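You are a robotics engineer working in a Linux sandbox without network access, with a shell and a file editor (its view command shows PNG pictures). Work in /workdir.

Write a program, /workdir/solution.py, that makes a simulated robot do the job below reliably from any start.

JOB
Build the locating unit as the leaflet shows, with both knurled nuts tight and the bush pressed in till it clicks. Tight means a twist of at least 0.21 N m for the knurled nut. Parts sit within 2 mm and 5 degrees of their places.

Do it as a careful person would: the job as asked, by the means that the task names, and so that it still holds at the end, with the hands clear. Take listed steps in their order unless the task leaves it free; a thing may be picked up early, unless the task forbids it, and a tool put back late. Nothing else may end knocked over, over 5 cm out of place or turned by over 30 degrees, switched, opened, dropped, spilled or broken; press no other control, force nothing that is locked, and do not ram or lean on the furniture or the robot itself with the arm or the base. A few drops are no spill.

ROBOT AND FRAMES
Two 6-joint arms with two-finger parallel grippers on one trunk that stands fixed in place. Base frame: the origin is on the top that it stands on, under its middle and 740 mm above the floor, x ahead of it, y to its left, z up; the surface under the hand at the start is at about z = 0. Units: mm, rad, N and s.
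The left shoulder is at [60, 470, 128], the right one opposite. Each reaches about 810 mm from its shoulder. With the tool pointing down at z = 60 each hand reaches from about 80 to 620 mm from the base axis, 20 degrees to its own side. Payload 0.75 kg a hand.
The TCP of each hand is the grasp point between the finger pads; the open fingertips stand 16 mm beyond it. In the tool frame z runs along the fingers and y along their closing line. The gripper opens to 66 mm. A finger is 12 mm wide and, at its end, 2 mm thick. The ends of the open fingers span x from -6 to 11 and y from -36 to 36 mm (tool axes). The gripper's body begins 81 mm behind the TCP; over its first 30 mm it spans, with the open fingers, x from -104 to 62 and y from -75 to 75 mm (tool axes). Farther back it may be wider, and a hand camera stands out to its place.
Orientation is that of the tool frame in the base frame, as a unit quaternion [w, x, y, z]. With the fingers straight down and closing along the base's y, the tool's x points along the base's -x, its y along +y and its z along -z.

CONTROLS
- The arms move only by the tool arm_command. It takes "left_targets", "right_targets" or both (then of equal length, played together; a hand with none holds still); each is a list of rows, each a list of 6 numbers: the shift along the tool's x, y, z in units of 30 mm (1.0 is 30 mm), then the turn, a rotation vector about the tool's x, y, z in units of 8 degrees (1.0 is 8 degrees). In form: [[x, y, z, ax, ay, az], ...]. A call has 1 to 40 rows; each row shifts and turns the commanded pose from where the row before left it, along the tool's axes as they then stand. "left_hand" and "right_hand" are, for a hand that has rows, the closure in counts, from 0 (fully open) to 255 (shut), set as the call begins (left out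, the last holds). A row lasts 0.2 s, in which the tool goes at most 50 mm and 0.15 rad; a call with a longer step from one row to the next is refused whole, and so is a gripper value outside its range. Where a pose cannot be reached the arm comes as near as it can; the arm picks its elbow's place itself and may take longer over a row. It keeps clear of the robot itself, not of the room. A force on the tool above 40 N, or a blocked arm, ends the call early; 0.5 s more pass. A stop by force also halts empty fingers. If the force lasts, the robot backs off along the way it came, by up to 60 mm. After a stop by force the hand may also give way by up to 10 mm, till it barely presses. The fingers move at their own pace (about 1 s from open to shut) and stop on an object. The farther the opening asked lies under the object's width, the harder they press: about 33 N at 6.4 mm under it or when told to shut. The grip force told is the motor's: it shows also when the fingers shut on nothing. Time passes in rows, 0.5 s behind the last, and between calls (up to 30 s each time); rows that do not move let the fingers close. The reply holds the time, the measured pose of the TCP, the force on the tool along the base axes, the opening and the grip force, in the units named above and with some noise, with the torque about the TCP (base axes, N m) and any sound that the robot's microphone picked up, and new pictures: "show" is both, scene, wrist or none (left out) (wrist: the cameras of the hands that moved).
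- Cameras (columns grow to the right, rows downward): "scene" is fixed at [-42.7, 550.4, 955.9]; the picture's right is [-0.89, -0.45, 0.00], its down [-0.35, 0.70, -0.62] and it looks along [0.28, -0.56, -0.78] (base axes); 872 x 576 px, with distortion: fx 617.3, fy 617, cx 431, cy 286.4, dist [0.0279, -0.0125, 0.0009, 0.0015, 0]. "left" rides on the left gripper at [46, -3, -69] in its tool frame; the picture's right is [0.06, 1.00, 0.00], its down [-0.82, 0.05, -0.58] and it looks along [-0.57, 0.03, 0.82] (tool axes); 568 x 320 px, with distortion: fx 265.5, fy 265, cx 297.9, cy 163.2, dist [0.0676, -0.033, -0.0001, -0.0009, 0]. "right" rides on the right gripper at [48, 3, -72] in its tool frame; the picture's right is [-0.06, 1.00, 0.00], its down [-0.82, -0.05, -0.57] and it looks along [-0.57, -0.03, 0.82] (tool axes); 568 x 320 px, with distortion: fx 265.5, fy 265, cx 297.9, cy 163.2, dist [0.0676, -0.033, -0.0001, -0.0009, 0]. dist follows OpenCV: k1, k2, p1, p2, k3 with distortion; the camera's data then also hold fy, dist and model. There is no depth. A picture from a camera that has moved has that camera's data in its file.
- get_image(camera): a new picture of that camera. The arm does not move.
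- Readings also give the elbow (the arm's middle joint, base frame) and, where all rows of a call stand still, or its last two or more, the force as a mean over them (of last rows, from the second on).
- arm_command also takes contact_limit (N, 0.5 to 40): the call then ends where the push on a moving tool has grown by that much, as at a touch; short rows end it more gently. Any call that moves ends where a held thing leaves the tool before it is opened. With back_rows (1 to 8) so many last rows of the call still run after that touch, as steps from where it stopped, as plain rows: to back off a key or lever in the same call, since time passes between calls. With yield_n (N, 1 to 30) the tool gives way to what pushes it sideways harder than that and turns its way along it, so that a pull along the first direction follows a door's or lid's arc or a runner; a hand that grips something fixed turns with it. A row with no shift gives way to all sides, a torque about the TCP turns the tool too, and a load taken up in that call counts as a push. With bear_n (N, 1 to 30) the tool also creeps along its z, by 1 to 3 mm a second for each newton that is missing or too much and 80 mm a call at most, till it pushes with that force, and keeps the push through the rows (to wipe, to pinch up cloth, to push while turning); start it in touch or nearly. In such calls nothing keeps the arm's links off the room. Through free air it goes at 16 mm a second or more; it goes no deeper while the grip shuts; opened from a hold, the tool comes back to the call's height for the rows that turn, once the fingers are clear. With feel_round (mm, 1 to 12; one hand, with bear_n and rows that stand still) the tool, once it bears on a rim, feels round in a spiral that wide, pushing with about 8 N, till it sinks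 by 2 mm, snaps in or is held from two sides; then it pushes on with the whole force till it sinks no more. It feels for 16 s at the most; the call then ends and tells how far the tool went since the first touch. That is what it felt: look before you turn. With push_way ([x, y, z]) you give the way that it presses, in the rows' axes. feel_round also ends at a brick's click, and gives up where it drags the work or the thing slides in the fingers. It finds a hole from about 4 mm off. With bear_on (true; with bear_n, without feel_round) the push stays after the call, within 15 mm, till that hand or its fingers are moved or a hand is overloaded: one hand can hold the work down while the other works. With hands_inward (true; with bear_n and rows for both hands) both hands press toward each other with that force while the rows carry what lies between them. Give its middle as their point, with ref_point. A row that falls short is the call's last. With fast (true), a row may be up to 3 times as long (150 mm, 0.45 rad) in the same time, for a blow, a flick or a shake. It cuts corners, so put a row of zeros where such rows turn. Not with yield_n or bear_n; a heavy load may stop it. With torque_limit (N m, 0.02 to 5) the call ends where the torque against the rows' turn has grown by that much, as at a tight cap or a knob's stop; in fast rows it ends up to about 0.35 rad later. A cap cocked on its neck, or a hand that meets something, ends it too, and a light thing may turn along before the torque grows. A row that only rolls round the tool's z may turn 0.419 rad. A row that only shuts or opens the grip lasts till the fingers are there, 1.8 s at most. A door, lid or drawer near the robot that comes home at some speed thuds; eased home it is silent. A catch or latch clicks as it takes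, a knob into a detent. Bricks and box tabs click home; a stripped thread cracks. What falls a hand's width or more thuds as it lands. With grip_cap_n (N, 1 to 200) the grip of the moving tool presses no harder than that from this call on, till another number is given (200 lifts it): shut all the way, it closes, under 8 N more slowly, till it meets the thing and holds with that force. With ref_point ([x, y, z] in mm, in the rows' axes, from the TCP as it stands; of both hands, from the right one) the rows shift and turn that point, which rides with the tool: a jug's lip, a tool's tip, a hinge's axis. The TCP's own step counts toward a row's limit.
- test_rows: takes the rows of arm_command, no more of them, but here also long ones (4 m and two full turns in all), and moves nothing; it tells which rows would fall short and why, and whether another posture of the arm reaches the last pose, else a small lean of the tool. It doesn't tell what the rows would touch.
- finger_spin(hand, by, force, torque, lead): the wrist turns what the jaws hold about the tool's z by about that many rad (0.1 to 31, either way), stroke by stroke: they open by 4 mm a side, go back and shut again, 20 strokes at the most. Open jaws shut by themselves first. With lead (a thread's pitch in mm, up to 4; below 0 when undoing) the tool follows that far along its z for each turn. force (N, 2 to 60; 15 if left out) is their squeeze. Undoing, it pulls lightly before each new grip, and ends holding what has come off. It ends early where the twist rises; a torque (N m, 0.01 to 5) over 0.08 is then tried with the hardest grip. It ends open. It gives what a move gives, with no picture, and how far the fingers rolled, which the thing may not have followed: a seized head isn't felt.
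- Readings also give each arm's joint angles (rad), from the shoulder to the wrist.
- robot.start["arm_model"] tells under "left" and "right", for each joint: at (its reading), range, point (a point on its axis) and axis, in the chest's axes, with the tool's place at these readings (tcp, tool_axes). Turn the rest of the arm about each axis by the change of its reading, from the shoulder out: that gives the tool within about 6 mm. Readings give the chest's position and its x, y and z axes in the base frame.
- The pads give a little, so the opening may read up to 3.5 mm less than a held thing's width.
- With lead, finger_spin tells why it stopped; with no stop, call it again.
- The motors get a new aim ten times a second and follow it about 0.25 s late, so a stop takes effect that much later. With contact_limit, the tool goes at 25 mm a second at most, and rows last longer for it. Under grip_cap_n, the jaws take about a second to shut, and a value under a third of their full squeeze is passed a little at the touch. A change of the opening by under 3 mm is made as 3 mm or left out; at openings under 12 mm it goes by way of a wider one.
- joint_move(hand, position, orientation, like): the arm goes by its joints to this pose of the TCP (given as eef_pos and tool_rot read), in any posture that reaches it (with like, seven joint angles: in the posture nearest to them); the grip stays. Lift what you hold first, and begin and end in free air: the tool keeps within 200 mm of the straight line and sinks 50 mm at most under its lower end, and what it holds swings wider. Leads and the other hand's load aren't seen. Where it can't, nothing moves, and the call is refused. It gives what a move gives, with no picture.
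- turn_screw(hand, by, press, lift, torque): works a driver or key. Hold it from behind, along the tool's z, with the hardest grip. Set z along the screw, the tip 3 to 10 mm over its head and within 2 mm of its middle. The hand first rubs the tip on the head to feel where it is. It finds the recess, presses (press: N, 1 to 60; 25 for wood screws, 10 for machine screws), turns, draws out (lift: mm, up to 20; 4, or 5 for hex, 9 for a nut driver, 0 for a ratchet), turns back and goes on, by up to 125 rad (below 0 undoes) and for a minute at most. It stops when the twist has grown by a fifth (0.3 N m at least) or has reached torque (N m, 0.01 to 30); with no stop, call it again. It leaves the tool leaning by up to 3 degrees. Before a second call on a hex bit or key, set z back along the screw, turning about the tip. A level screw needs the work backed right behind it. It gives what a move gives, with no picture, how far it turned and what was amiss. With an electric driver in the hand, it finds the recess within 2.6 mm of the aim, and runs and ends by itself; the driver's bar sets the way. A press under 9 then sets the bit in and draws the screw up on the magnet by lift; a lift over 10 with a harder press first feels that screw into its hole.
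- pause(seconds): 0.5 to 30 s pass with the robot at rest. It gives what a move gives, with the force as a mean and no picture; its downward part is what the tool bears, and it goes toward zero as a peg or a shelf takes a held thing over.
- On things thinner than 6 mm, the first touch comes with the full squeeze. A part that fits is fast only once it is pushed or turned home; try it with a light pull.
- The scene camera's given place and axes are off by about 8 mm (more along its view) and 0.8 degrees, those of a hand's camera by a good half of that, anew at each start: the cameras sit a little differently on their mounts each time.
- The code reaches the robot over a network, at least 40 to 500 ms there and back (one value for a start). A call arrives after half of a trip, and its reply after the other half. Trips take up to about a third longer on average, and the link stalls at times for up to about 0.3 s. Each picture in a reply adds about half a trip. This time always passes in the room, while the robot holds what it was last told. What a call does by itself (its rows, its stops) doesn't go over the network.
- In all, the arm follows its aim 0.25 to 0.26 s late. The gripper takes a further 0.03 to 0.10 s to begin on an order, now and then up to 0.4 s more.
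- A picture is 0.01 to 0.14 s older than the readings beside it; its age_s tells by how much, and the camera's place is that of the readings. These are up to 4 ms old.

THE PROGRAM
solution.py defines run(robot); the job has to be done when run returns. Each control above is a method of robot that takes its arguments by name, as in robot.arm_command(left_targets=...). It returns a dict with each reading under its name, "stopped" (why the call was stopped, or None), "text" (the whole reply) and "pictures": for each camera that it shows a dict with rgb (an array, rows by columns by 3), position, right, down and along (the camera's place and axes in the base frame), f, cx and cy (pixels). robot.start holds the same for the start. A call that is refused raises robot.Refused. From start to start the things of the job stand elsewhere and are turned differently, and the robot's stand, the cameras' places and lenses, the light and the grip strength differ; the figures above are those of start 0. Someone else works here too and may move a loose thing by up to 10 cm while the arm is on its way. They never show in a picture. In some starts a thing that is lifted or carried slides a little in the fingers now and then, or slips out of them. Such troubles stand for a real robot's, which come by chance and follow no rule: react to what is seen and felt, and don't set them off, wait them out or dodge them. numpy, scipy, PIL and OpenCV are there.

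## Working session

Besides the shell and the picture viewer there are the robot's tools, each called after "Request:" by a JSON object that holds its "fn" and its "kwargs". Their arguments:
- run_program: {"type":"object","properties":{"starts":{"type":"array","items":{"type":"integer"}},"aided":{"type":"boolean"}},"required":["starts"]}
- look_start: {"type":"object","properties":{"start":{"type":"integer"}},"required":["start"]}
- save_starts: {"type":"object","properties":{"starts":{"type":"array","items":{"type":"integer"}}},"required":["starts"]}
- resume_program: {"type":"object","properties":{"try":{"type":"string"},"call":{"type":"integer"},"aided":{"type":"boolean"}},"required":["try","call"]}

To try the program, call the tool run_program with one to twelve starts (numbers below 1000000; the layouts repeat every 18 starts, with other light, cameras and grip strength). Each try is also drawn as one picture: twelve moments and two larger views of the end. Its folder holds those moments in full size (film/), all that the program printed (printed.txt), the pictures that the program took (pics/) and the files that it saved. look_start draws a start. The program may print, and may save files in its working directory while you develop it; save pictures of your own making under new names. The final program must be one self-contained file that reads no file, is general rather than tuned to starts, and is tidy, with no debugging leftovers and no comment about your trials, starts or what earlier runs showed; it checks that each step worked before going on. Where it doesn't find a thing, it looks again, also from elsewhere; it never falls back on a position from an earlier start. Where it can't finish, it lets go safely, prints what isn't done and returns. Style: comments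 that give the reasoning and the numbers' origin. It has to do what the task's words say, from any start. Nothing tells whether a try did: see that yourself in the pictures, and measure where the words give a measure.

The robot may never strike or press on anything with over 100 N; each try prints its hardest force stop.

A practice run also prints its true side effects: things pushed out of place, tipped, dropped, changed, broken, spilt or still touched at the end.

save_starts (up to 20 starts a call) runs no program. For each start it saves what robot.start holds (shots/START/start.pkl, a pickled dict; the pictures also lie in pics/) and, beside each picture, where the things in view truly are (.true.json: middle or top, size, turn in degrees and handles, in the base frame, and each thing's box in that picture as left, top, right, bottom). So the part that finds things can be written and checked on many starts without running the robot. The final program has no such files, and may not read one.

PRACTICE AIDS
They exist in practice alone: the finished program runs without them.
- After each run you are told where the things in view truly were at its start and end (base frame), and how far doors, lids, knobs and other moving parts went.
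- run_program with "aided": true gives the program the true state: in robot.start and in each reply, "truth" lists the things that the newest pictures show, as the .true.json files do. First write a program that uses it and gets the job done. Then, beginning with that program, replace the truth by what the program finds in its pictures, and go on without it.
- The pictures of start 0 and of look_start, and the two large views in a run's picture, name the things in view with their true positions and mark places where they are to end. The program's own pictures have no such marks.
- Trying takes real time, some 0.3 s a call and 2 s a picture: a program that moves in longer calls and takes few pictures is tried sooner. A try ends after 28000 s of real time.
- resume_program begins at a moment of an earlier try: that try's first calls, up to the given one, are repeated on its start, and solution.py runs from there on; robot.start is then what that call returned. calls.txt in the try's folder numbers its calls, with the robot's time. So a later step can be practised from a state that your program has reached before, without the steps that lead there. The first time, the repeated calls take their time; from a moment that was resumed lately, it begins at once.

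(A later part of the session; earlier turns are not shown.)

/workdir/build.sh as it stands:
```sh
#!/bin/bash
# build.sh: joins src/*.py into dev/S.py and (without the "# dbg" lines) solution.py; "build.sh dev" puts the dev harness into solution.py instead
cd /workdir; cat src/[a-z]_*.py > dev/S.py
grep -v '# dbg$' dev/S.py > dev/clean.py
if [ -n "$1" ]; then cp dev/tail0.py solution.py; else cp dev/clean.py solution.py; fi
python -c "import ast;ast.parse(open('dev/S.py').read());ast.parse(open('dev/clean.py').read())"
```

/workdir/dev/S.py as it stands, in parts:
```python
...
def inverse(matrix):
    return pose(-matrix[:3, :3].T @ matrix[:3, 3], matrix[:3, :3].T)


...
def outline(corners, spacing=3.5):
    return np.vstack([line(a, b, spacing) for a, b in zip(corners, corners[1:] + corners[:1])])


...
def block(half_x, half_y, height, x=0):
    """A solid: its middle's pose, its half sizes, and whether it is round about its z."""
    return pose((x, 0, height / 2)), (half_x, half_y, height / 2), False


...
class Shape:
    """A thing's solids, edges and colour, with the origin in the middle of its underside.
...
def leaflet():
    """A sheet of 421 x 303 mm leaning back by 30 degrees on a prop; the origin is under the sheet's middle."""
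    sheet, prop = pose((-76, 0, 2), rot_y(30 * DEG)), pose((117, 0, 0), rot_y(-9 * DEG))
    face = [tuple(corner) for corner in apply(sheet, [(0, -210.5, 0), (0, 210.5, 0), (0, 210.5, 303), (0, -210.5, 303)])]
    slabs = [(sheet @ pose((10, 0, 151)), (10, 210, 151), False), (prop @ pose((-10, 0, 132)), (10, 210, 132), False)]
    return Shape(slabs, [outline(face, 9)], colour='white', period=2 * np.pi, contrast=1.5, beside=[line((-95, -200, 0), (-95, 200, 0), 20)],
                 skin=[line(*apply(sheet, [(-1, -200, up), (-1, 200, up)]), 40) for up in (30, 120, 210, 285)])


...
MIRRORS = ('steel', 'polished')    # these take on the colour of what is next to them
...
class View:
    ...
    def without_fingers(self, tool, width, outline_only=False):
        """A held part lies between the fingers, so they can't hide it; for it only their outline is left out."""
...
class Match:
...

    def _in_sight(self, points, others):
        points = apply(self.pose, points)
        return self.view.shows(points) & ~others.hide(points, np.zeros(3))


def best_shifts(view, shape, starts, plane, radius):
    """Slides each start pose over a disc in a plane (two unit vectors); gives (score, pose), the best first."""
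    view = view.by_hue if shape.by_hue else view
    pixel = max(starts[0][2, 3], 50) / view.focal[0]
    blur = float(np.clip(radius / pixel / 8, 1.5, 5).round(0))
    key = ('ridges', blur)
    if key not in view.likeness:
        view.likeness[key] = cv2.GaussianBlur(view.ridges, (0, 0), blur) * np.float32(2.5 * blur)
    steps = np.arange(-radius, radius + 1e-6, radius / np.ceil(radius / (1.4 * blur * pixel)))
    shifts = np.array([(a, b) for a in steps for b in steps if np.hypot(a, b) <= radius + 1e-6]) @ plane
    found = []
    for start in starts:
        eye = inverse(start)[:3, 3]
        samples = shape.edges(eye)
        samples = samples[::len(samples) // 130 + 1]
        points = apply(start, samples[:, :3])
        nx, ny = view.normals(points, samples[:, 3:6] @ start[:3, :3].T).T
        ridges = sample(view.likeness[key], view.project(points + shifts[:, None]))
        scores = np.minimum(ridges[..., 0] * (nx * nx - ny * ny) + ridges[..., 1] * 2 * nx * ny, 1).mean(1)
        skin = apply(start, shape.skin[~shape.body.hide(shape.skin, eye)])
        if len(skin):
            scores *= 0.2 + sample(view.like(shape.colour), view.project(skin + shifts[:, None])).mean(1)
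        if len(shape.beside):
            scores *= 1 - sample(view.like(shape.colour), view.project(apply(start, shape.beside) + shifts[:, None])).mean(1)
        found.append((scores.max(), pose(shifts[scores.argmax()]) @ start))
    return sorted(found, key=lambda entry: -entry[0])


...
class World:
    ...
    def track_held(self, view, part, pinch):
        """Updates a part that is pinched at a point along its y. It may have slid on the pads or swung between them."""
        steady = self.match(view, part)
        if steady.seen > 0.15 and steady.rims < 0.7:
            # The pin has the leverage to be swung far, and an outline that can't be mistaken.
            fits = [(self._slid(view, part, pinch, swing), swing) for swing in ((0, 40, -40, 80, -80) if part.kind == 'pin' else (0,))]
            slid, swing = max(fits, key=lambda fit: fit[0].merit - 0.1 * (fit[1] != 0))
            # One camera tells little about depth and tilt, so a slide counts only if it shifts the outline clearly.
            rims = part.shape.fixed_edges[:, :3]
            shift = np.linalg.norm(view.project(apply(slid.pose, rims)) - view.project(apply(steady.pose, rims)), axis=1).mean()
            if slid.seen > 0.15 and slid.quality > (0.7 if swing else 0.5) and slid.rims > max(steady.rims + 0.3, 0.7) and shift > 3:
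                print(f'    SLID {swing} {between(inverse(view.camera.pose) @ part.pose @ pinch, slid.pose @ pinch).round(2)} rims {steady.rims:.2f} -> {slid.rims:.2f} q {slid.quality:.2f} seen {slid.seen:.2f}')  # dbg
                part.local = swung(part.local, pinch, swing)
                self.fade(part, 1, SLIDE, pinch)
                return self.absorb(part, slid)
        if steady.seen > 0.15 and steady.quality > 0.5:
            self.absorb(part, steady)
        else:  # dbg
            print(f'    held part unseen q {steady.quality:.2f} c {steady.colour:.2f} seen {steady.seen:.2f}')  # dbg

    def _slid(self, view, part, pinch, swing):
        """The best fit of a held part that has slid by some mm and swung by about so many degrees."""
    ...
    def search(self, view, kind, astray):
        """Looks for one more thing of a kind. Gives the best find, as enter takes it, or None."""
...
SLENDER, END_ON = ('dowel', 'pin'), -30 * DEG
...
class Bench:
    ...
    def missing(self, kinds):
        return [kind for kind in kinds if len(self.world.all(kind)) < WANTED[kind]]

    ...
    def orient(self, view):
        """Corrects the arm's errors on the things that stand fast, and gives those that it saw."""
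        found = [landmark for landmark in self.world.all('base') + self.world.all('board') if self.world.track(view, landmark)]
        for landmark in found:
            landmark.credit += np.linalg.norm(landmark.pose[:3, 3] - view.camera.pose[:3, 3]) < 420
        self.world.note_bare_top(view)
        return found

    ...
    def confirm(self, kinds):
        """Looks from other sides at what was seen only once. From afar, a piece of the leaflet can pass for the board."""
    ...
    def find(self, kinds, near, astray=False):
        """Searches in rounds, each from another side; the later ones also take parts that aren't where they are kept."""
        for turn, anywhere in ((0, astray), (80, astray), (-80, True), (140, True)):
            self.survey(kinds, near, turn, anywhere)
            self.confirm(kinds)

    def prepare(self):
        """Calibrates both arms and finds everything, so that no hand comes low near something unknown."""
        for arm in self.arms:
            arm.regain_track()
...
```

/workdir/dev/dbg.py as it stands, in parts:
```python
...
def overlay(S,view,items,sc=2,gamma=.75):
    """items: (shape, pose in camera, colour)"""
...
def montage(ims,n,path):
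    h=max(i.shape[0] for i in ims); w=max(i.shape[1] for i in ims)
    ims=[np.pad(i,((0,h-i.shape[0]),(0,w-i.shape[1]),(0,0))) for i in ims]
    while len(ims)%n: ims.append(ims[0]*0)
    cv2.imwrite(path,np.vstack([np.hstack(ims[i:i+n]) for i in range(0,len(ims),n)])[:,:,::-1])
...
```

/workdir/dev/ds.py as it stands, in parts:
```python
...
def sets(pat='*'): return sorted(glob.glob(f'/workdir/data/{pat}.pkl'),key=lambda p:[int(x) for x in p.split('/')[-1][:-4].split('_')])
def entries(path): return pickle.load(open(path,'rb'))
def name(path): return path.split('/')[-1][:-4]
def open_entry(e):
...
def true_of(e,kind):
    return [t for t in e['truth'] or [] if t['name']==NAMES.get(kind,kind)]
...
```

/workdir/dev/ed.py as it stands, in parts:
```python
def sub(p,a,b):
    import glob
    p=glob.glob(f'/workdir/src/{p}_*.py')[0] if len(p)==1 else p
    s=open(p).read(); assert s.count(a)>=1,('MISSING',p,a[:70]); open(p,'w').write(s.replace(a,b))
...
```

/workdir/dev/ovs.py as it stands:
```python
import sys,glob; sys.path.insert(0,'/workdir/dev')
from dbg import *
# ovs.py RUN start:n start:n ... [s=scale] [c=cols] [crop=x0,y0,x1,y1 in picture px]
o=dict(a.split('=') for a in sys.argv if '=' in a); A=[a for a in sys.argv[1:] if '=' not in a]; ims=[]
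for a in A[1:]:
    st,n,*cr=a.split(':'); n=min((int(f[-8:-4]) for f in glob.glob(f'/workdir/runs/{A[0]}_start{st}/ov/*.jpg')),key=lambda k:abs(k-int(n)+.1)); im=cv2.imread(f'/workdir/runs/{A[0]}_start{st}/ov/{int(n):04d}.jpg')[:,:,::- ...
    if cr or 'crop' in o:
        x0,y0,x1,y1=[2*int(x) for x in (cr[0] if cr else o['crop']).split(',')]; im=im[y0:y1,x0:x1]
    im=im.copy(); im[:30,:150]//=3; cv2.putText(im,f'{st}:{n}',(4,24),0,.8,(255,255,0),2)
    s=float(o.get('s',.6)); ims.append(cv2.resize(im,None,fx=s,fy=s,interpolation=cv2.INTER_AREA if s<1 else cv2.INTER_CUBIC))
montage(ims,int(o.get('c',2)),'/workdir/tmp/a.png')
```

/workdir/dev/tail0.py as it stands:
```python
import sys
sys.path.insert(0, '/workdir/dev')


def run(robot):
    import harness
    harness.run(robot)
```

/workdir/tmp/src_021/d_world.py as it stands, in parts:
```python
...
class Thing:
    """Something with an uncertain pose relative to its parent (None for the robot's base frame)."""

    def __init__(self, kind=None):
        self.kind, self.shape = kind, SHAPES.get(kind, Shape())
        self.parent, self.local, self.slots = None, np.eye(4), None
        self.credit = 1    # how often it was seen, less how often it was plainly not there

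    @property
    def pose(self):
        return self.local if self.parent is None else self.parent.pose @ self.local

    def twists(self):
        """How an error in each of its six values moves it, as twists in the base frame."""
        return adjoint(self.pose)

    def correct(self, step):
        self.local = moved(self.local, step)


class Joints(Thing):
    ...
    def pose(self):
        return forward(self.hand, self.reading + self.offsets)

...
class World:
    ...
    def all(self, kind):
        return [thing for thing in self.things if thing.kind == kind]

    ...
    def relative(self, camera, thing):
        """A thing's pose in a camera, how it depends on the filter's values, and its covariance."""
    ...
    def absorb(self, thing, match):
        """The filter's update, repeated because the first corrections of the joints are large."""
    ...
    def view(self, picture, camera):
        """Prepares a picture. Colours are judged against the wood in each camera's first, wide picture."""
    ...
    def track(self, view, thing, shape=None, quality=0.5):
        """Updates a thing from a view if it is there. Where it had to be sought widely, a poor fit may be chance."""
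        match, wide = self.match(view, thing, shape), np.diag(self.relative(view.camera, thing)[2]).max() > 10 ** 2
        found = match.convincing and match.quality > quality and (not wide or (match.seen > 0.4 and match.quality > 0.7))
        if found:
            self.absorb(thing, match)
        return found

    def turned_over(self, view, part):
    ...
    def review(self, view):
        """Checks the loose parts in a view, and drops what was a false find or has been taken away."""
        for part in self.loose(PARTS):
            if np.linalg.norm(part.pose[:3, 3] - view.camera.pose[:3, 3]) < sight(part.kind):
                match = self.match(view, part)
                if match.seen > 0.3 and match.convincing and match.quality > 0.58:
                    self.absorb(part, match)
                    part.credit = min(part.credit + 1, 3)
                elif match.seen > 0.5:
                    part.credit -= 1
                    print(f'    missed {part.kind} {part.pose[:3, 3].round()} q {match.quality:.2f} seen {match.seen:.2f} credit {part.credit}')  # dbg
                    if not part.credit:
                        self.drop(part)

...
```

View /workdir/tmp/a.png

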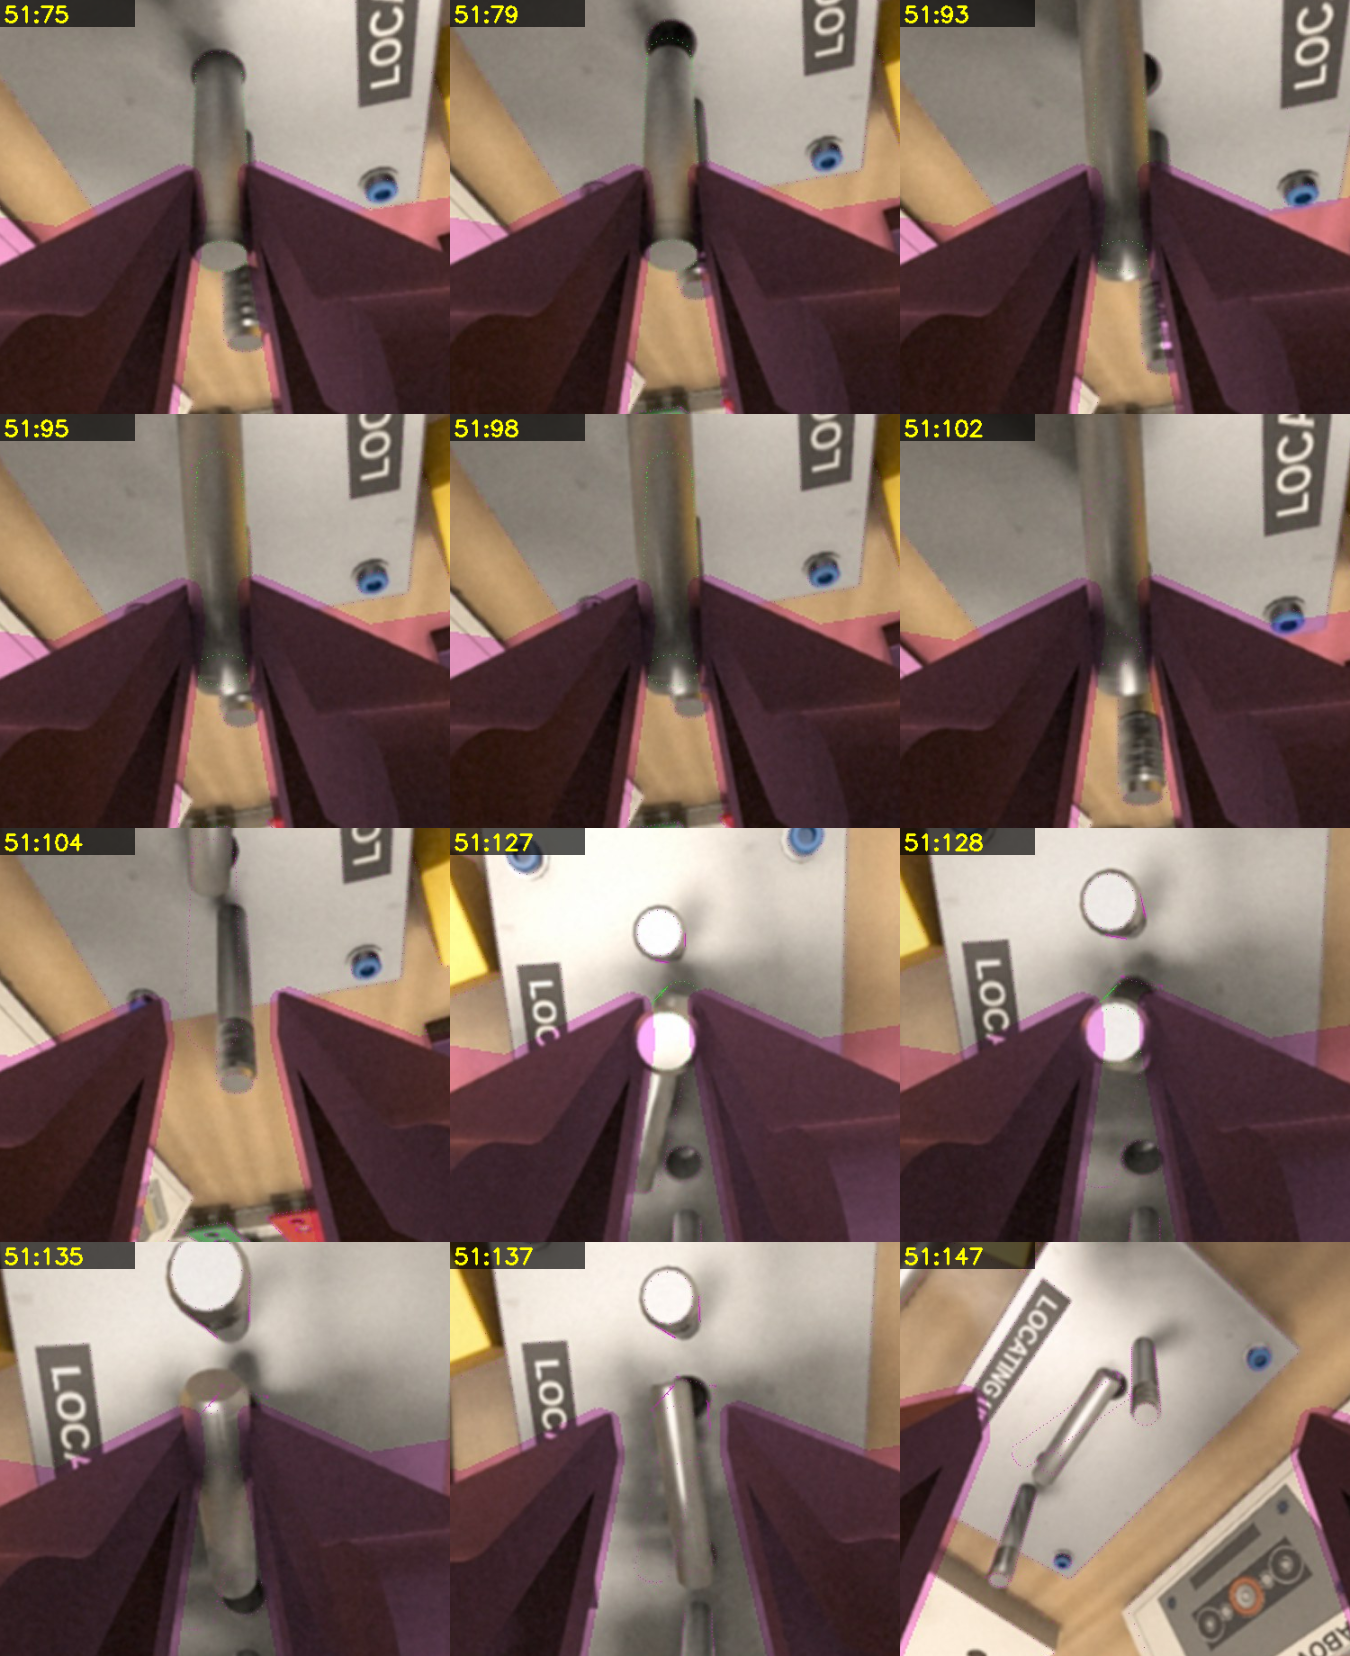

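```bash
cd /workdir && export OMP_NUM_THREADS=1 OPENBLAS_NUM_THREADS=1; export PYTHONPATH=$PYTHONPATH:/workdir/dev; python dev/ovs.py 021 51:148 51:149 51:151 51:152 51:154 51:155 51:160 51:161 s=0.6 c=2; cat tmp/sw2.py; cat dev/mkdata.py; cat dev/ds.py; ls data | tr '\n' ' '
```

```text
import ds,S,sys,collections,numpy as np,dbg
C=collections.Counter(); ims=[]
for path in ds.sets(sys.argv[1]):
    for e in ds.entries(path):
        if e['step'] not in ('pin','dowel') or not('insert' in e['phase'] or 'take' in e['phase'] or 'set_down' in e['phase']): continue
        W,arm,v=ds.open_entry(e)
        if arm.held is None or arm.pinch is None: continue
        out=[]; S.print=lambda *a:out.append(a[0])
        v=v.without_fingers(S.inverse(arm.camera.local),arm.width,True); W.track_held(v,arm.held,arm.pinch); C[e['step']]+=1
        if out and 'SLID' in out[0]:
            C[e['step'],'slid']+=1
            if not out[0].strip().startswith('SLID 0'):
                print(ds.name(path),e['n'],e['step'],arm.width,out[0],[(t['centre'],t['tilt']) for t in ds.true_of(e,e['step'])],flush=True)
                ims.append(dbg.overlay(S,v,[(arm.held.shape,S.inverse(v.camera.pose)@arm.held.pose,(0,255,0))],2)[:520,400:780])
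print(C)
if ims: dbg.montage(ims[:12],4,f'tmp/a{sys.argv[2]}.png')
"""mkdata.py RUN start[:last call] ..: replays a run with its own code and cfg; keeps each view with the world before and after it"""
import sys,importlib.util,pickle,copy,traceback,os; sys.path.insert(0,'/workdir/dev')
RUN=sys.argv[1]
def load(name,path):
    spec=importlib.util.spec_from_file_location(name,path); m=importlib.util.module_from_spec(spec); sys.modules[name]=m; spec.loader.exec_module(m); return m
S=load('S',f'/workdir/runs/{RUN}_S.py'); cfg=load('cfg',f'/workdir/runs/{RUN}_cfg.py')
import harness as H, numpy as np, cv2
S.print=H.print=lambda *a,**k:None
def code(t):
    if isinstance(t.shape,S.Toppled): return 0 if t.kind=='dowel' else S.TOPPLED[t.kind].index(t.shape)
    return 'kept' if t.kind=='dowel' and t.shape is not S.SHAPES['dowel'] else None
def snap(job):
    W=job.world; keep={id(t):t.shape for t in W.things}
    for t in W.things: t.shape=code(t)
    b=pickle.dumps(dict(world=W,arms={a.hand:dict(camera=a.camera,tool=a.tool,joints=a.joints,held=a.held if a.held in W.things else None,width=a.width,pinch=a.grip and a.grip.pinch) for a in job.arms}))
    for t in W.things: t.shape=keep[id(t)]
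    return b
D=[]; view=S.Arm._view
def _view(s,r):
    if H.G['n']>LAST[0]: raise SystemExit('cut')
    p=r['pictures'][s.hand]; st=[f.name for f in traceback.extract_stack() if f.name in('overlook','calibrate','survey','confirm','take','insert','set_down','tighten','check_seat','withdraw','fetch','recover')]
    D.append(dict(n=H.G['n'],hand=s.hand,pic=dict(p,rgb=cv2.imencode('.png',p['rgb'])[1]),before=snap(J[0]),truth=r.get('truth'),phase='/'.join(st),step=next((x.kind for x in J[0].steps if not x.done),None)))
    return view(s,r)
S.Arm._view=_view
def after():
    if D and 'after' not in D[-1]: D[-1]['after']=dict(camera=J[0].arms[D[-1]['hand']=='right'].camera.pose,things=[(t.kind,t.pose,None if t.parent is None else t.parent.kind or 'tool') for t in J[0].world.things if t.kind])
H.flush_view=after
for a in sys.argv[2:]:
    st,*last=a.split(':'); LAST=[int(last[0]) if last else 9999]; H.G['start']=int(st)
    D.clear(); H.G['n']=0; R=H.Replay(H.load(f'/workdir/runs/{RUN}_start{st}'))
    if cfg.DROPS(int(st)): R=cfg.Dropper(H,R,cfg.DROPS(int(st)))
    J=[S.Job(R)]; H.G['job']=J[0]
    try:
        J[0].prepare()
        for step in J[0].steps: J[0].do(step)
    except (SystemExit,S.Trouble,S.Stuck) as e: print(st,e,H.G['n'])
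    after(); pickle.dump(D,open(f'/workdir/data/{RUN}_{st}.pkl','wb')); print(st,len(D),flush=True)
"""dataset of views: for e in entries(run,start): W,arm,view=open_entry(e)"""
import sys,pickle,types,glob; sys.path.insert(0,'/workdir/dev')
import S, numpy as np, cv2
from dbg import *
cv2.setNumThreads(1)
def sets(pat='*'): return sorted(glob.glob(f'/workdir/data/{pat}.pkl'),key=lambda p:[int(x) for x in p.split('/')[-1][:-4].split('_')])
def entries(path): return pickle.load(open(path,'rb'))
def name(path): return path.split('/')[-1][:-4]
def open_entry(e):
    s=pickle.loads(e['before']); W=s['world']
    for t in W.things: t.shape=S.SHAPES.get(t.kind,S.Shape()) if t.shape is None else S.KEPT['dowel','board'][0] if t.shape=='kept' else (lambda sh:S.ON_WOOD.get(sh,sh) if t.pose[2,3]<10 else sh)(S.TOPPLED[t.kind][t.shape])
    for k,v in S.World().__dict__.items(): W.__dict__.setdefault(k,v)
    for t in W.things:
        for k,v in S.Thing().__dict__.items(): t.__dict__.setdefault(k,v)
    arm=types.SimpleNamespace(**s['arms'][e['hand']])
    view=W.view(dict(e['pic'],rgb=cv2.imdecode(e['pic']['rgb'],1)),arm.camera); view=view.without_fingers(S.inverse(arm.camera.local),arm.width)
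    return W,arm,view
def true_of(e,kind):
    return [t for t in e['truth'] or [] if t['name']==NAMES.get(kind,kind)]
def true_pose(t): return S.pose((*t['centre'][:2],t['foot_top_z'][0]),S.rot_z(t['yaw']*S.DEG))
014_1.pkl 014_10.pkl 014_11.pkl 014_12.pkl 014_13.pkl 014_3.pkl 014_4.pkl 014_5.pkl 014_6.pkl 014_7.pkl 014_8.pkl 014_9.pkl 017_18.pkl 017_19.pkl 017_22.pkl 017_23.pkl 017_24.pkl 017_25.pkl 017_26.pkl 017_27.pkl 017_28.pkl 017_30.pkl 017_31.pkl 017_32.pkl 018_21.pkl 018_28.pkl 018_30.pkl 018_35.pkl 
```

View /workdir/tmp/a.png

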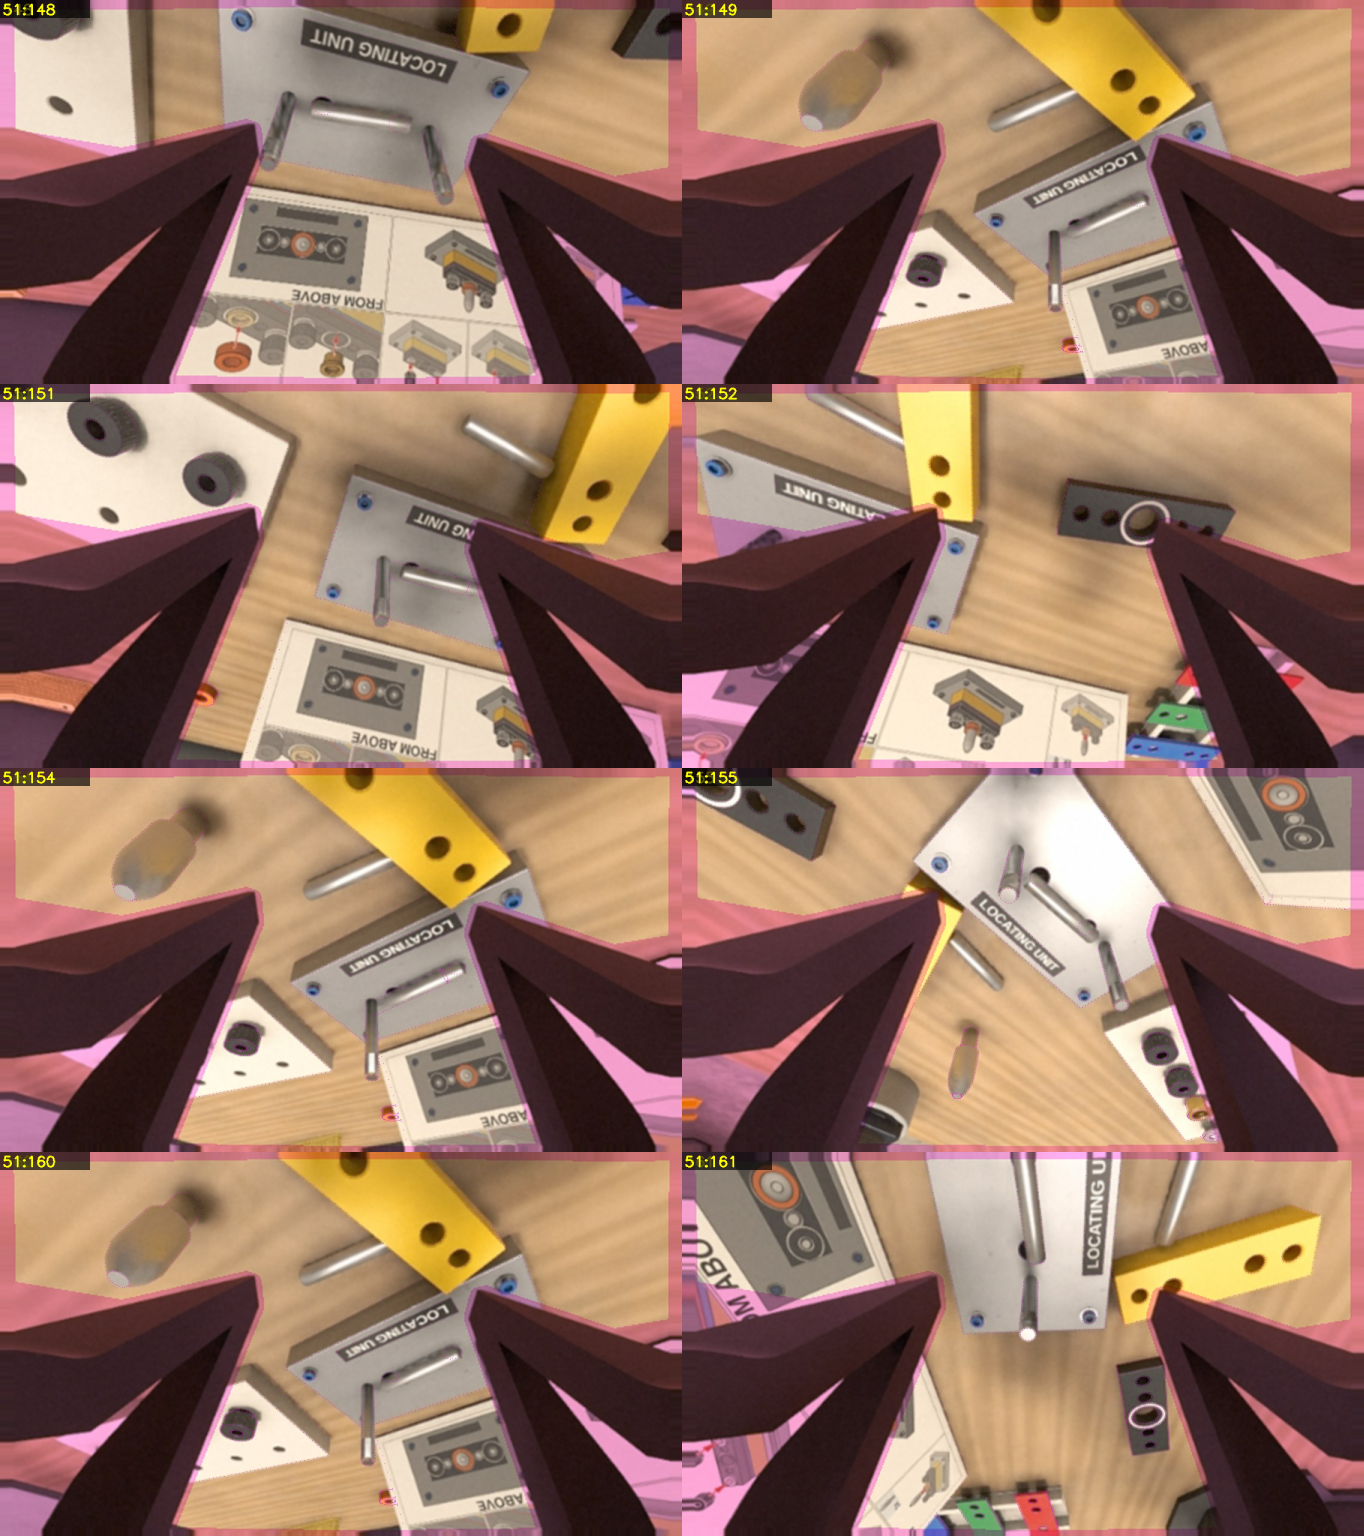

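```bash
cd /workdir && cat > tmp/dstat.py <<'E'
import glob,re,sys
kind=sys.argv[1]
for f in sorted(glob.glob('runs/01[678]_start*/verbose.txt')+glob.glob('runs/021_start*/verbose.txt')):
    cur=None;out=[]
    for l in open(f):
        m=re.search(r'\]   (\w[\w ]*): (\w+) arm, lean (-?\d+)',l)
        if m:
            if out: print(f[5:-12],' '.join(out))
            cur=m[1]; out=[f'{m[2][0]}{m[3]:>4}'] if cur==kind and 'by way' not in l else []
            continue
        if not out: continue
        if m:=re.search(r'over the seat, off by \[(.*?)\]',l):
            v=list(map(float,m[1].split())); 
            if out[-1].startswith('o'): out.pop()
            out.append('o%.1f'%((v[0]**2+v[1]**2)**.5))
        elif m:=re.search(r'lowered to ([\d.]+), lag (-?[\d.]+), off \[(.*?)\]',l): v=list(map(float,m[3].split())); out.append(f'L{float(m[1]):.0f}:{float(m[2]):.1f}')
        elif m:=re.search(r'pecked.*lag (-?[\d.]+)',l): out.append(f'p{float(m[1]):.1f}')
        elif 'SLID' in l: out.append('SLID')
        elif 'unseen' in l: out.append('?')
        elif 'seated at' in l: out.append('OK')
    if out: print(f[5:-12],' '.join(out))
E
python tmp/dstat.py dowel | cut -c1-170
```

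```text
016_start1 l -30 ? SLID o0.3 L19:5.2 ? o0.5 L19:5.1 ? ? o0.9 SLID o0.2 L19:-0.6 L9:0.2 L2:1.3 OK OK
016_start1 r -20 SLID o0.3 L19:-1.0 L9:-0.8 L2:0.8 ? OK
016_start10 r -10 o0.5 L19:1.6 L9:1.9 L2:2.0 ? OK
016_start10 r   0 o0.9 L19:-0.3 L9:-0.5 L3:1.7 OK
016_start11 r -15 o0.7 L19:-2.6 L9:-0.1 L2:4.5 ? o0.3 L19:0.5 L9:0.6 L2:4.5 ? o0.2 L19:-0.0 L9:1.2 L2:4.6 ? o0.4 L19:2.5 L9:2.1 L2:4.8 ? SLID
016_start11 l -10
016_start11 r  10 o0.7 L19:-5.0 L9:-2.6 L2:1.5 OK
016_start11 r -50 o2.8 L19:3.0 L10:2.8 OK
016_start14 r -10 o0.6 L19:-3.7 L9:-1.5 L2:3.4 ? OK
016_start14 r   0 o0.2 L19:-0.8 L9:-0.7 L2:0.7 OK
016_start15 r -20 ? o0.4 L19:4.2 L9:2.6 L2:2.5 OK
016_start15 r  -5 o0.7 L19:3.1 L9:3.6 L2:1.7 OK
016_start16 l -25 o0.9 L19:-0.4 L9:0.3 L2:1.7 OK
016_start16 r -15 o0.4 L19:-7.3 L9:-3.6 L2:1.4 OK
016_start17 r -20 o0.7 L19:0.3 L9:1.0 L2:2.1 OK OK
016_start17 r -10 o0.6 L19:0.2 L9:0.1 L2:0.7 ? OK
016_start2 l -15 o0.5 L19:-0.3 L9:-0.3 L2:0.8 OK
016_start2 r -15 o0.7 L19:0.6 L9:-0.3 L2:0.1 SLID o1.0 L19:0.8 L9:1.4 L2:1.3 OK
016_start3 r   0 o0.2 L19:-1.4 L9:-1.2 L2:1.1 OK
016_start3 r   0 o0.4 L19:-0.5 L9:-0.9 L4:0.4 OK
016_start5 r -25 o0.6 L19:6.8 o0.6 L19:0.5 L9:-0.0 L2:3.4 ? ? o1.2 SLID o0.5 L19:6.9 SLID ? o0.7 L19:6.4 L9:2.0 L2:5.6 OK OK
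016_start5 r -15 SLID SLID o0.7 L19:-0.1 L9:0.3 L2:-0.1 OK
016_start6 r -20 o1.4 L19:2.7 L9:4.4 L2:4.0 ? OK
016_start6 r -10 o0.7 L19:-0.6 L9:-1.2 L2:0.6 ? OK
016_start9 l -15 o0.4 L19:-0.5 L9:0.0 L2:1.2 ? OK
016_start9 r -10 o0.6 L19:-1.1 L6:-1.7 OK
017_start18 r   0 o0.1 L19:-0.1 L9:0.3 L2:2.0 OK
017_start18 r   0 o0.4 L19:-1.1 L9:-0.4 L2:1.2 OK
017_start19 l -30 ? ? SLID o3.5 ? o0.7 L19:4.6 L9:13.0 SLID o0.5 L19:4.8 o0.8 L19:4.5 L9:10.9 SLID o2.7 SLID o4.3 SLID o9.6 ? o1.0 L19:-0.6 L9:6.5 ? ?
017_start19 l   0
017_start22 r -10 o0.6 L19:-1.6 L9:-0.9 L2:0.1 OK
017_start22 r   0
017_start23 r -25 ? ? SLID o0.6 L19:5.2 ? ? o0.8 L19:5.3 SLID ? o0.7 L19:6.4 ? ? o1.8 ? o0.6 L19:5.2 ? ?
017_start23 l  -5
017_start23 l -35 SLID o0.5 L19:3.2 L9:11.5 SLID o0.5 L19:3.9 L9:12.1 SLID o0.4 L19:2.7 L9:10.7 ? o0.3 L19:1.2 L9:9.9 SLID SLID
017_start23 l  -5
017_start24 r -20 ? o0.6 L19:-2.3 L9:-1.9 L2:0.6 SLID SLID o0.2 L19:-0.3 L9:0.6 L2:1.8 ? OK
017_start24 r -10 o0.1 L19:2.0 L9:1.7 L2:2.0 ? OK
017_start25 r   0 o0.6 L19:-2.4 L9:0.0 L2:1.3 OK
017_start25 r   0
017_start25 l -65
017_start25 r -30
017_start25 r -30
017_start25 r -30
017_start26 r   0 o0.8 L19:-2.4 L9:0.2 L2:1.7 OK
017_start26 r   0
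017_start26 r   0 o0.8 L19:-0.4 L9:-0.5 L3:1.3 OK
017_start27 l -15 o0.7 L19:0.8 L9:0.8 L2:1.1 SLID o4.2 SLID o0.7 L19:1.7 L9:-0.1 L2:0.2 ? OK
017_start27 r -10 SLID SLID o0.5 L19:-2.6 L9:0.3 L4:-0.8 OK
017_start28 r -10 o0.9 L19:2.0 L9:1.4 L2:0.9 OK
017_start28 r   0 o0.8 L19:2.3 L9:2.6 L3:2.5 OK
017_start30 r -20
017_start30 l -15
017_start31 r   0 SLID o0.3 L19:0.2 L9:-0.6 L2:3.4 OK
017_start31 r   0
017_start32 r -10 SLID SLID o1.3 L19:0.3 L9:0.9 L2:0.4 OK
017_start32 r   0 o0.4 L19:-1.0 L9:-1.7 L4:-0.1 OK
018_start19 l  25 o0.7 L19:-1.0 L9:-0.4 L2:1.7 OK
018_start19 r -20 o0.3 L19:-2.0 L9:0.9 L2:1.0 OK
018_start20 l  15 o1.1 L19:-0.7 L9:-1.7 L2:1.4 OK
018_start20 r -10 o0.6 L19:3.2 L9:3.7 p3.5 L2:4.4 OK
018_start21 r   0 o0.6 L19:-2.2 L9:-2.1 L5:-0.8 OK
018_start21 r   0 o0.8 L19:0.2 L9:-0.4 L2:1.7 OK
018_start23 r  25 o0.3 L19:-6.9 L9:-4.0 L2:2.4 OK
018_start23 r -10 o0.3 L19:1.9 L9:-1.6 L2:0.9 OK
018_start24 r  20 o0.5 L19:3.9 p3.3 L9:1.9 L2:2.2 OK
018_start24 r  -5 o1.0 L19:-0.1 L9:-0.1 L2:1.7 OK
018_start27 r  20 o1.1 L19:-1.1 L9:0.8 L2:1.8 OK
018_start27 r  -5 o0.1 L19:0.6 L9:0.2 L4:2.8 OK
018_start28 r   5 o0.6 L19:-7.3 L9:-4.6 L2:1.7 OK
018_start28 r   0 o0.7 L19:-0.6 L9:-0.6 L2:1.7 OK
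018_start29 r -10 ? o0.6 L19:1.6 L9:3.7 p4.5 p0.0 L2:0.6 OK
018_start29 r   0 o0.2 L19:1.2 L9:1.9 L2:2.8 OK
018_start30 r  20 o0.7 L19:-2.0 L9:-2.0 L2:1.3 OK
018_start30 r  -5 o0.6 L19:4.7 p5.3 p2.7 L9:4.4 p2.6 L2:4.4 OK
018_start33 r  20 o0.7 L19:-3.6 L9:-3.5 L2:1.0 OK
018_start33 r  -5 o0.8 L19:1.0 L9:-0.1 L2:1.0 OK
018_start34 r  25 o0.3 L19:2.5 L9:1.6 L2:2.1 OK
018_start34 r -10 o0.2 L19:-2.1 L9:-0.9 L2:2.4 OK
018_start35 r  20 o0.7 L19:-0.7 L9:-1.4 L2:1.3 OK
018_start35 r  -5 o0.5 L19:-1.7 L9:1.1 L2:2.1 OK
021_start40 r   0 o0.8 L19:2.2 L9:11.8 p1.2 L4:1.4 SLID o2.0 ? o1.1 ? o0.3 L19:1.2 L12:7.7 p7.7 p0.3 OK
021_start40 r  -5 o0.3 L19:0.1 L9:0.8 L2:1.5 OK
021_start47 r -10 o0.5 L19:-1.8 L9:1.7 L2:3.3 OK
021_start47 r   0 o0.5 L19:0.2 L9:0.4 L2:2.0 OK
021_start48 r  20 o0.3 L19:-1.1 L9:0.8 L2:1.8 OK
021_start48 r  -5 o0.6 L19:0.5 L9:2.5 L2:2.8 OK
021_start49 r   0 o0.5 L19:0.3 L9:0.7 L4:1.4 OK
021_start49 r   0 o0.2 L19:-0.8 L9:-0.5 L2:1.7 OK
021_start50 r -10 o0.3 L19:0.2 L9:0.2 L2:2.9 OK
021_start50 r   0 o0.4 L19:2.4 L9:0.4 L4:-0.3 OK
021_start51 r  20 o0.7 L19:4.6 p4.6 p4.2 p3.4 L9:12.8 p12.4 p10.5 p8.2 p6.3 p6.1 p4.5 L2:9.9 p7.8 ? ? o2.2 ? o2.4 ? o0.8 L19:0.5 L9:-0.2 L2:5.1 ? OK
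021_start51 r -20 o4.8 SLID o0.8 L19:3.6 p2.9 L9:10.7 p7.2 p-3.1 L2:1.8 ? OK
021_start52 r  25 o0.3 L19:-2.3 L9:-1.3 L2:1.9 OK
021_start52 r -10 o0.6 L19:-5.0 L9:-3.4 L2:2.8 OK
021_start53 r  20 o0.8 L19:0.3 L9:0.2 L2:1.4 OK
021_start53 r  -5 o0.6 L19:0.0 L9:-0.6 L2:0.9 OK
021_start54 r   0 o0.2 L19:-0.4 L9:0.1 L3:1.8 OK
021_start54 r   0 o0.5 L19:-0.7 L9:-0.7 L4:1.0 OK
021_start55 l  25 o0.5 L19:-0.7 L9:-0.4 L2:1.3 OK
021_start55 r -20 o0.8 L19:0.1 L9:0.1 L2:1.1 OK OK
021_start56 l -10 o0.4 L19:-0.6 L9:-0.3 L2:1.4 OK
021_start56 r -10 o0.5 L19:1.8 L9:1.6 L2:1.7 OK
021_start57 r   0 o0.9 L19:0.6 L9:0.2 L4:1.1 OK
021_start57 r   0 o0.6 L19:-0.0 L9:-0.2 L4:0.2 OK
```

```bash
cd /workdir && export OMP_NUM_THREADS=1 OPENBLAS_NUM_THREADS=1; export PYTHONPATH=$PYTHONPATH:/workdir/dev; (python dev/mkdata.py 021 51 48 49 52 53 55 > tmp/mk1.txt 2>&1 &  python dev/mkdata.py 021 40:200 47 50 54 56 57 > tmp/mk2.txt 2>&1; wait); cat tmp/mk1.txt tmp/mk2.txt
```

```text
Still running in the background as job /tmp/bash_jobs.1000/c7a802927e1b (pid 9774).
```

```bash
cd /workdir && export PYTHONPATH=$PYTHONPATH:/workdir/dev; cat dev/ed.py; cat > tmp/e1.py <<'E'
from ed import *
sub('b','''    return Shape(slabs, [outline(face, 9)], colour''','''    under = block(75, 210, 60, 35)    # nothing is sought beneath the sheet
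    return Shape([*slabs, under], [outline(face, 9)], colour''')
sub('d','''        """Updates a thing from a view if it is there. Where it had to be sought widely, a poor fit may be chance."""
        match, wide = self.match(view, thing, shape), np.diag(self.relative(view.camera, thing)[2]).max() > 10 ** 2
        found = match.convincing and match.quality > quality and (not wide or (match.seen > 0.4 and match.quality > 0.7))
        if found:
            self.absorb(thing, match)
        return found
''','''        """Updates a thing from a view and gives the match, or None. Where it was sought widely, a poor fit may be chance."""
        match, wide = self.match(view, thing, shape), np.diag(self.relative(view.camera, thing)[2]).max() > 10 ** 2
        if match.convincing and match.quality > quality and (match.sure or not wide):
            self.absorb(thing, match)
            return match
        return None
''')
sub('c','''    def _in_sight(self, points, others):''','''    @property
    def sure(self):
        return self.seen > 0.4 and self.quality > 0.7

    def _in_sight(self, points, others):''')
sub('g','''        found = [landmark for landmark in self.world.all('base') + self.world.all('board') if self.world.track(view, landmark)]
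        for landmark in found:
            landmark.credit += np.linalg.norm(landmark.pose[:3, 3] - view.camera.pose[:3, 3]) < 420
''','''        found = []
        for landmark in self.world.all('base') + self.world.all('board'):
            if match := self.world.track(view, landmark):
                landmark.credit += match.sure and np.linalg.norm(match.pose[:3, 3]) < 420
                found.append(landmark)
''')
sub('d','''                elif match.seen > 0.5:
''','''                elif match.seen > 0.5 and (match.quality < 0.45 or not match.shape.colour in MIRRORS):
''')
E
python tmp/e1.py; grep -n "not match.shape.colour in" src/d_world.py
```

```text
def sub(p,a,b):
    import glob
    p=glob.glob(f'/workdir/src/{p}_*.py')[0] if len(p)==1 else p
    s=open(p).read(); assert s.count(a)>=1,('MISSING',p,a[:70]); open(p,'w').write(s.replace(a,b))
def cut(p,a,b,new):
    """replaces from the start of a up to the start of b"""
    import glob
    p=glob.glob(f'/workdir/src/{p}_*.py')[0]; s=open(p).read(); i=s.index(a); j=s.index(b,i+1) if b else len(s); open(p,'w').write(s[:i]+new+s[j:])
207:                elif match.seen > 0.5 and (match.quality < 0.45 or not match.shape.colour in MIRRORS):
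```

```bash
cd /workdir && export OMP_NUM_THREADS=1 OPENBLAS_NUM_THREADS=1; export PYTHONPATH=$PYTHONPATH:/workdir/dev; cat /tmp/bash_jobs.1000/c7a802927e1b/stdout; cat > tmp/e2.py <<'E'
from ed import *
sub('d','''                elif match.seen > 0.5 and (match.quality < 0.45 or not match.shape.colour in MIRRORS):
''','''                # A part that mirrors loses half of its edges from some sides, which tells nothing either way.
                elif match.seen > 0.5 and not (part.shape.colour in MIRRORS and match.quality > 0.45):
''')
sub('g','''            self.confirm(kinds)

''','''            self.confirm(kinds)
            if not self.missing(kinds):
                return

''')
sub('d','''            # The pin has the leverage to be swung far, and an outline that can't be mistaken.
            fits = [(self._slid(view, part, pinch, swing), swing) for swing in ((0, 40, -40, 80, -80) if part.kind == 'pin' else (0,))]
''','''            # A slender part has the leverage to be swung far.
            fits = [(self._slid(view, part, pinch, swing), swing) for swing in ((0, 40, -40, 80, -80) if part.kind in SLENDER else (0,))]
''')
E
python tmp/e2.py; ./build.sh dev; cat > tmp/sw3.py <<'E'
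import ds,S,sys,collections,numpy as np,dbg
C=collections.Counter(); ims=[]
for path in [p for a in sys.argv[2:] for p in ds.sets(a)]:
    for e in ds.entries(path):
        if e['step'] not in ('dowel',) or not('insert' in e['phase'] or 'take' in e['phase'] or 'set_down' in e['phase']): continue
        W,arm,v=ds.open_entry(e)
        if arm.held is None or arm.pinch is None: continue
        out=[]; S.print=lambda *a:out.append(a[0])
        v=v.without_fingers(S.inverse(arm.camera.local),arm.width,True); W.track_held(v,arm.held,arm.pinch); C[e['step']]+=1
        if out and 'unseen' in out[0]: C['unseen']+=1
        if out and 'SLID' in out[0]:
            C[e['step'],'slid']+=1
            if not out[0].strip().startswith('SLID 0'):
                print(ds.name(path),e['n'],e['step'],arm.width,out[0],[(t['centre'],t['tilt']) for t in ds.true_of(e,e['step'])],flush=True)
                ims.append(dbg.overlay(S,v,[(arm.held.shape,S.inverse(v.camera.pose)@arm.held.pose,(0,255,0))],2)[:520,400:780])
print(C)
if ims: dbg.montage(ims[:12],4,f'tmp/a{sys.argv[1]}.png')
E
(python tmp/sw3.py 1 '021_*' > tmp/o1.txt 2>&1 & python tmp/sw3.py 2 '018_*' '017_*' > tmp/o2.txt 2>&1; wait); cut -c1-230 tmp/o1.txt tmp/o2.txt
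```

```text
51 a dowel was not found 174
51 97
48 155
49 159
52 169
53 169
55 182
40 cut 202
40 128
47 170
50 166
54 147
56 168
57 170
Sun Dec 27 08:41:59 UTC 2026
021_51 95 dowel 10.8     SLID 40 [-0.1   0.21  2.63 -0.    0.77  0.  ] rims 0.33 -> 0.79 q 0.85 seen 0.52 [([387.0, -145.0, 38.0], 0), ([336.0, 62.0, 68.0], 45)]
021_51 96 dowel 10.8     SLID 40 [ 0.32  0.31  2.31 -0.    0.8   0.  ] rims 0.31 -> 0.85 q 0.95 seen 0.48 [([387.0, -145.0, 38.0], 0), ([336.0, 64.0, 72.0], 45)]
021_51 97 dowel 10.8     SLID 40 [ 0.7   0.03  1.99  0.    0.79 -0.  ] rims 0.15 -> 0.75 q 0.87 seen 0.52 [([387.0, -145.0, 38.0], 0), ([339.0, 61.0, 66.0], 45)]
021_51 102 dowel 10.8     SLID 40 [-0.51  0.18  2.9  -0.    0.81  0.  ] rims 0.09 -> 0.83 q 0.91 seen 0.51 [([387.0, -145.0, 38.0], 0), ([336.0, 64.0, 49.0], 49)]
021_51 135 dowel 10.8     SLID -40 [-2.4  -0.17 -0.4  -0.01 -0.98 -0.  ] rims 0.21 -> 0.89 q 0.91 seen 0.69 [([338.0, 58.0, 46.0], 56), ([242.0, 49.0, 6.0], 90)]
Counter({'dowel': 133, ('dowel', 'slid'): 7, 'unseen': 4})
017_23 81 dowel 10.6     SLID -40 [ 2.82  0.68 -0.28  0.04 -0.28  0.01] rims 0.39 -> 0.86 q 0.96 seen 0.76 [([327.0, -129.0, 38.0], 0), ([293.0, 121.0, 60.0], 10)]
Counter({'dowel': 191, ('dowel', 'slid'): 15, 'unseen': 8})
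```

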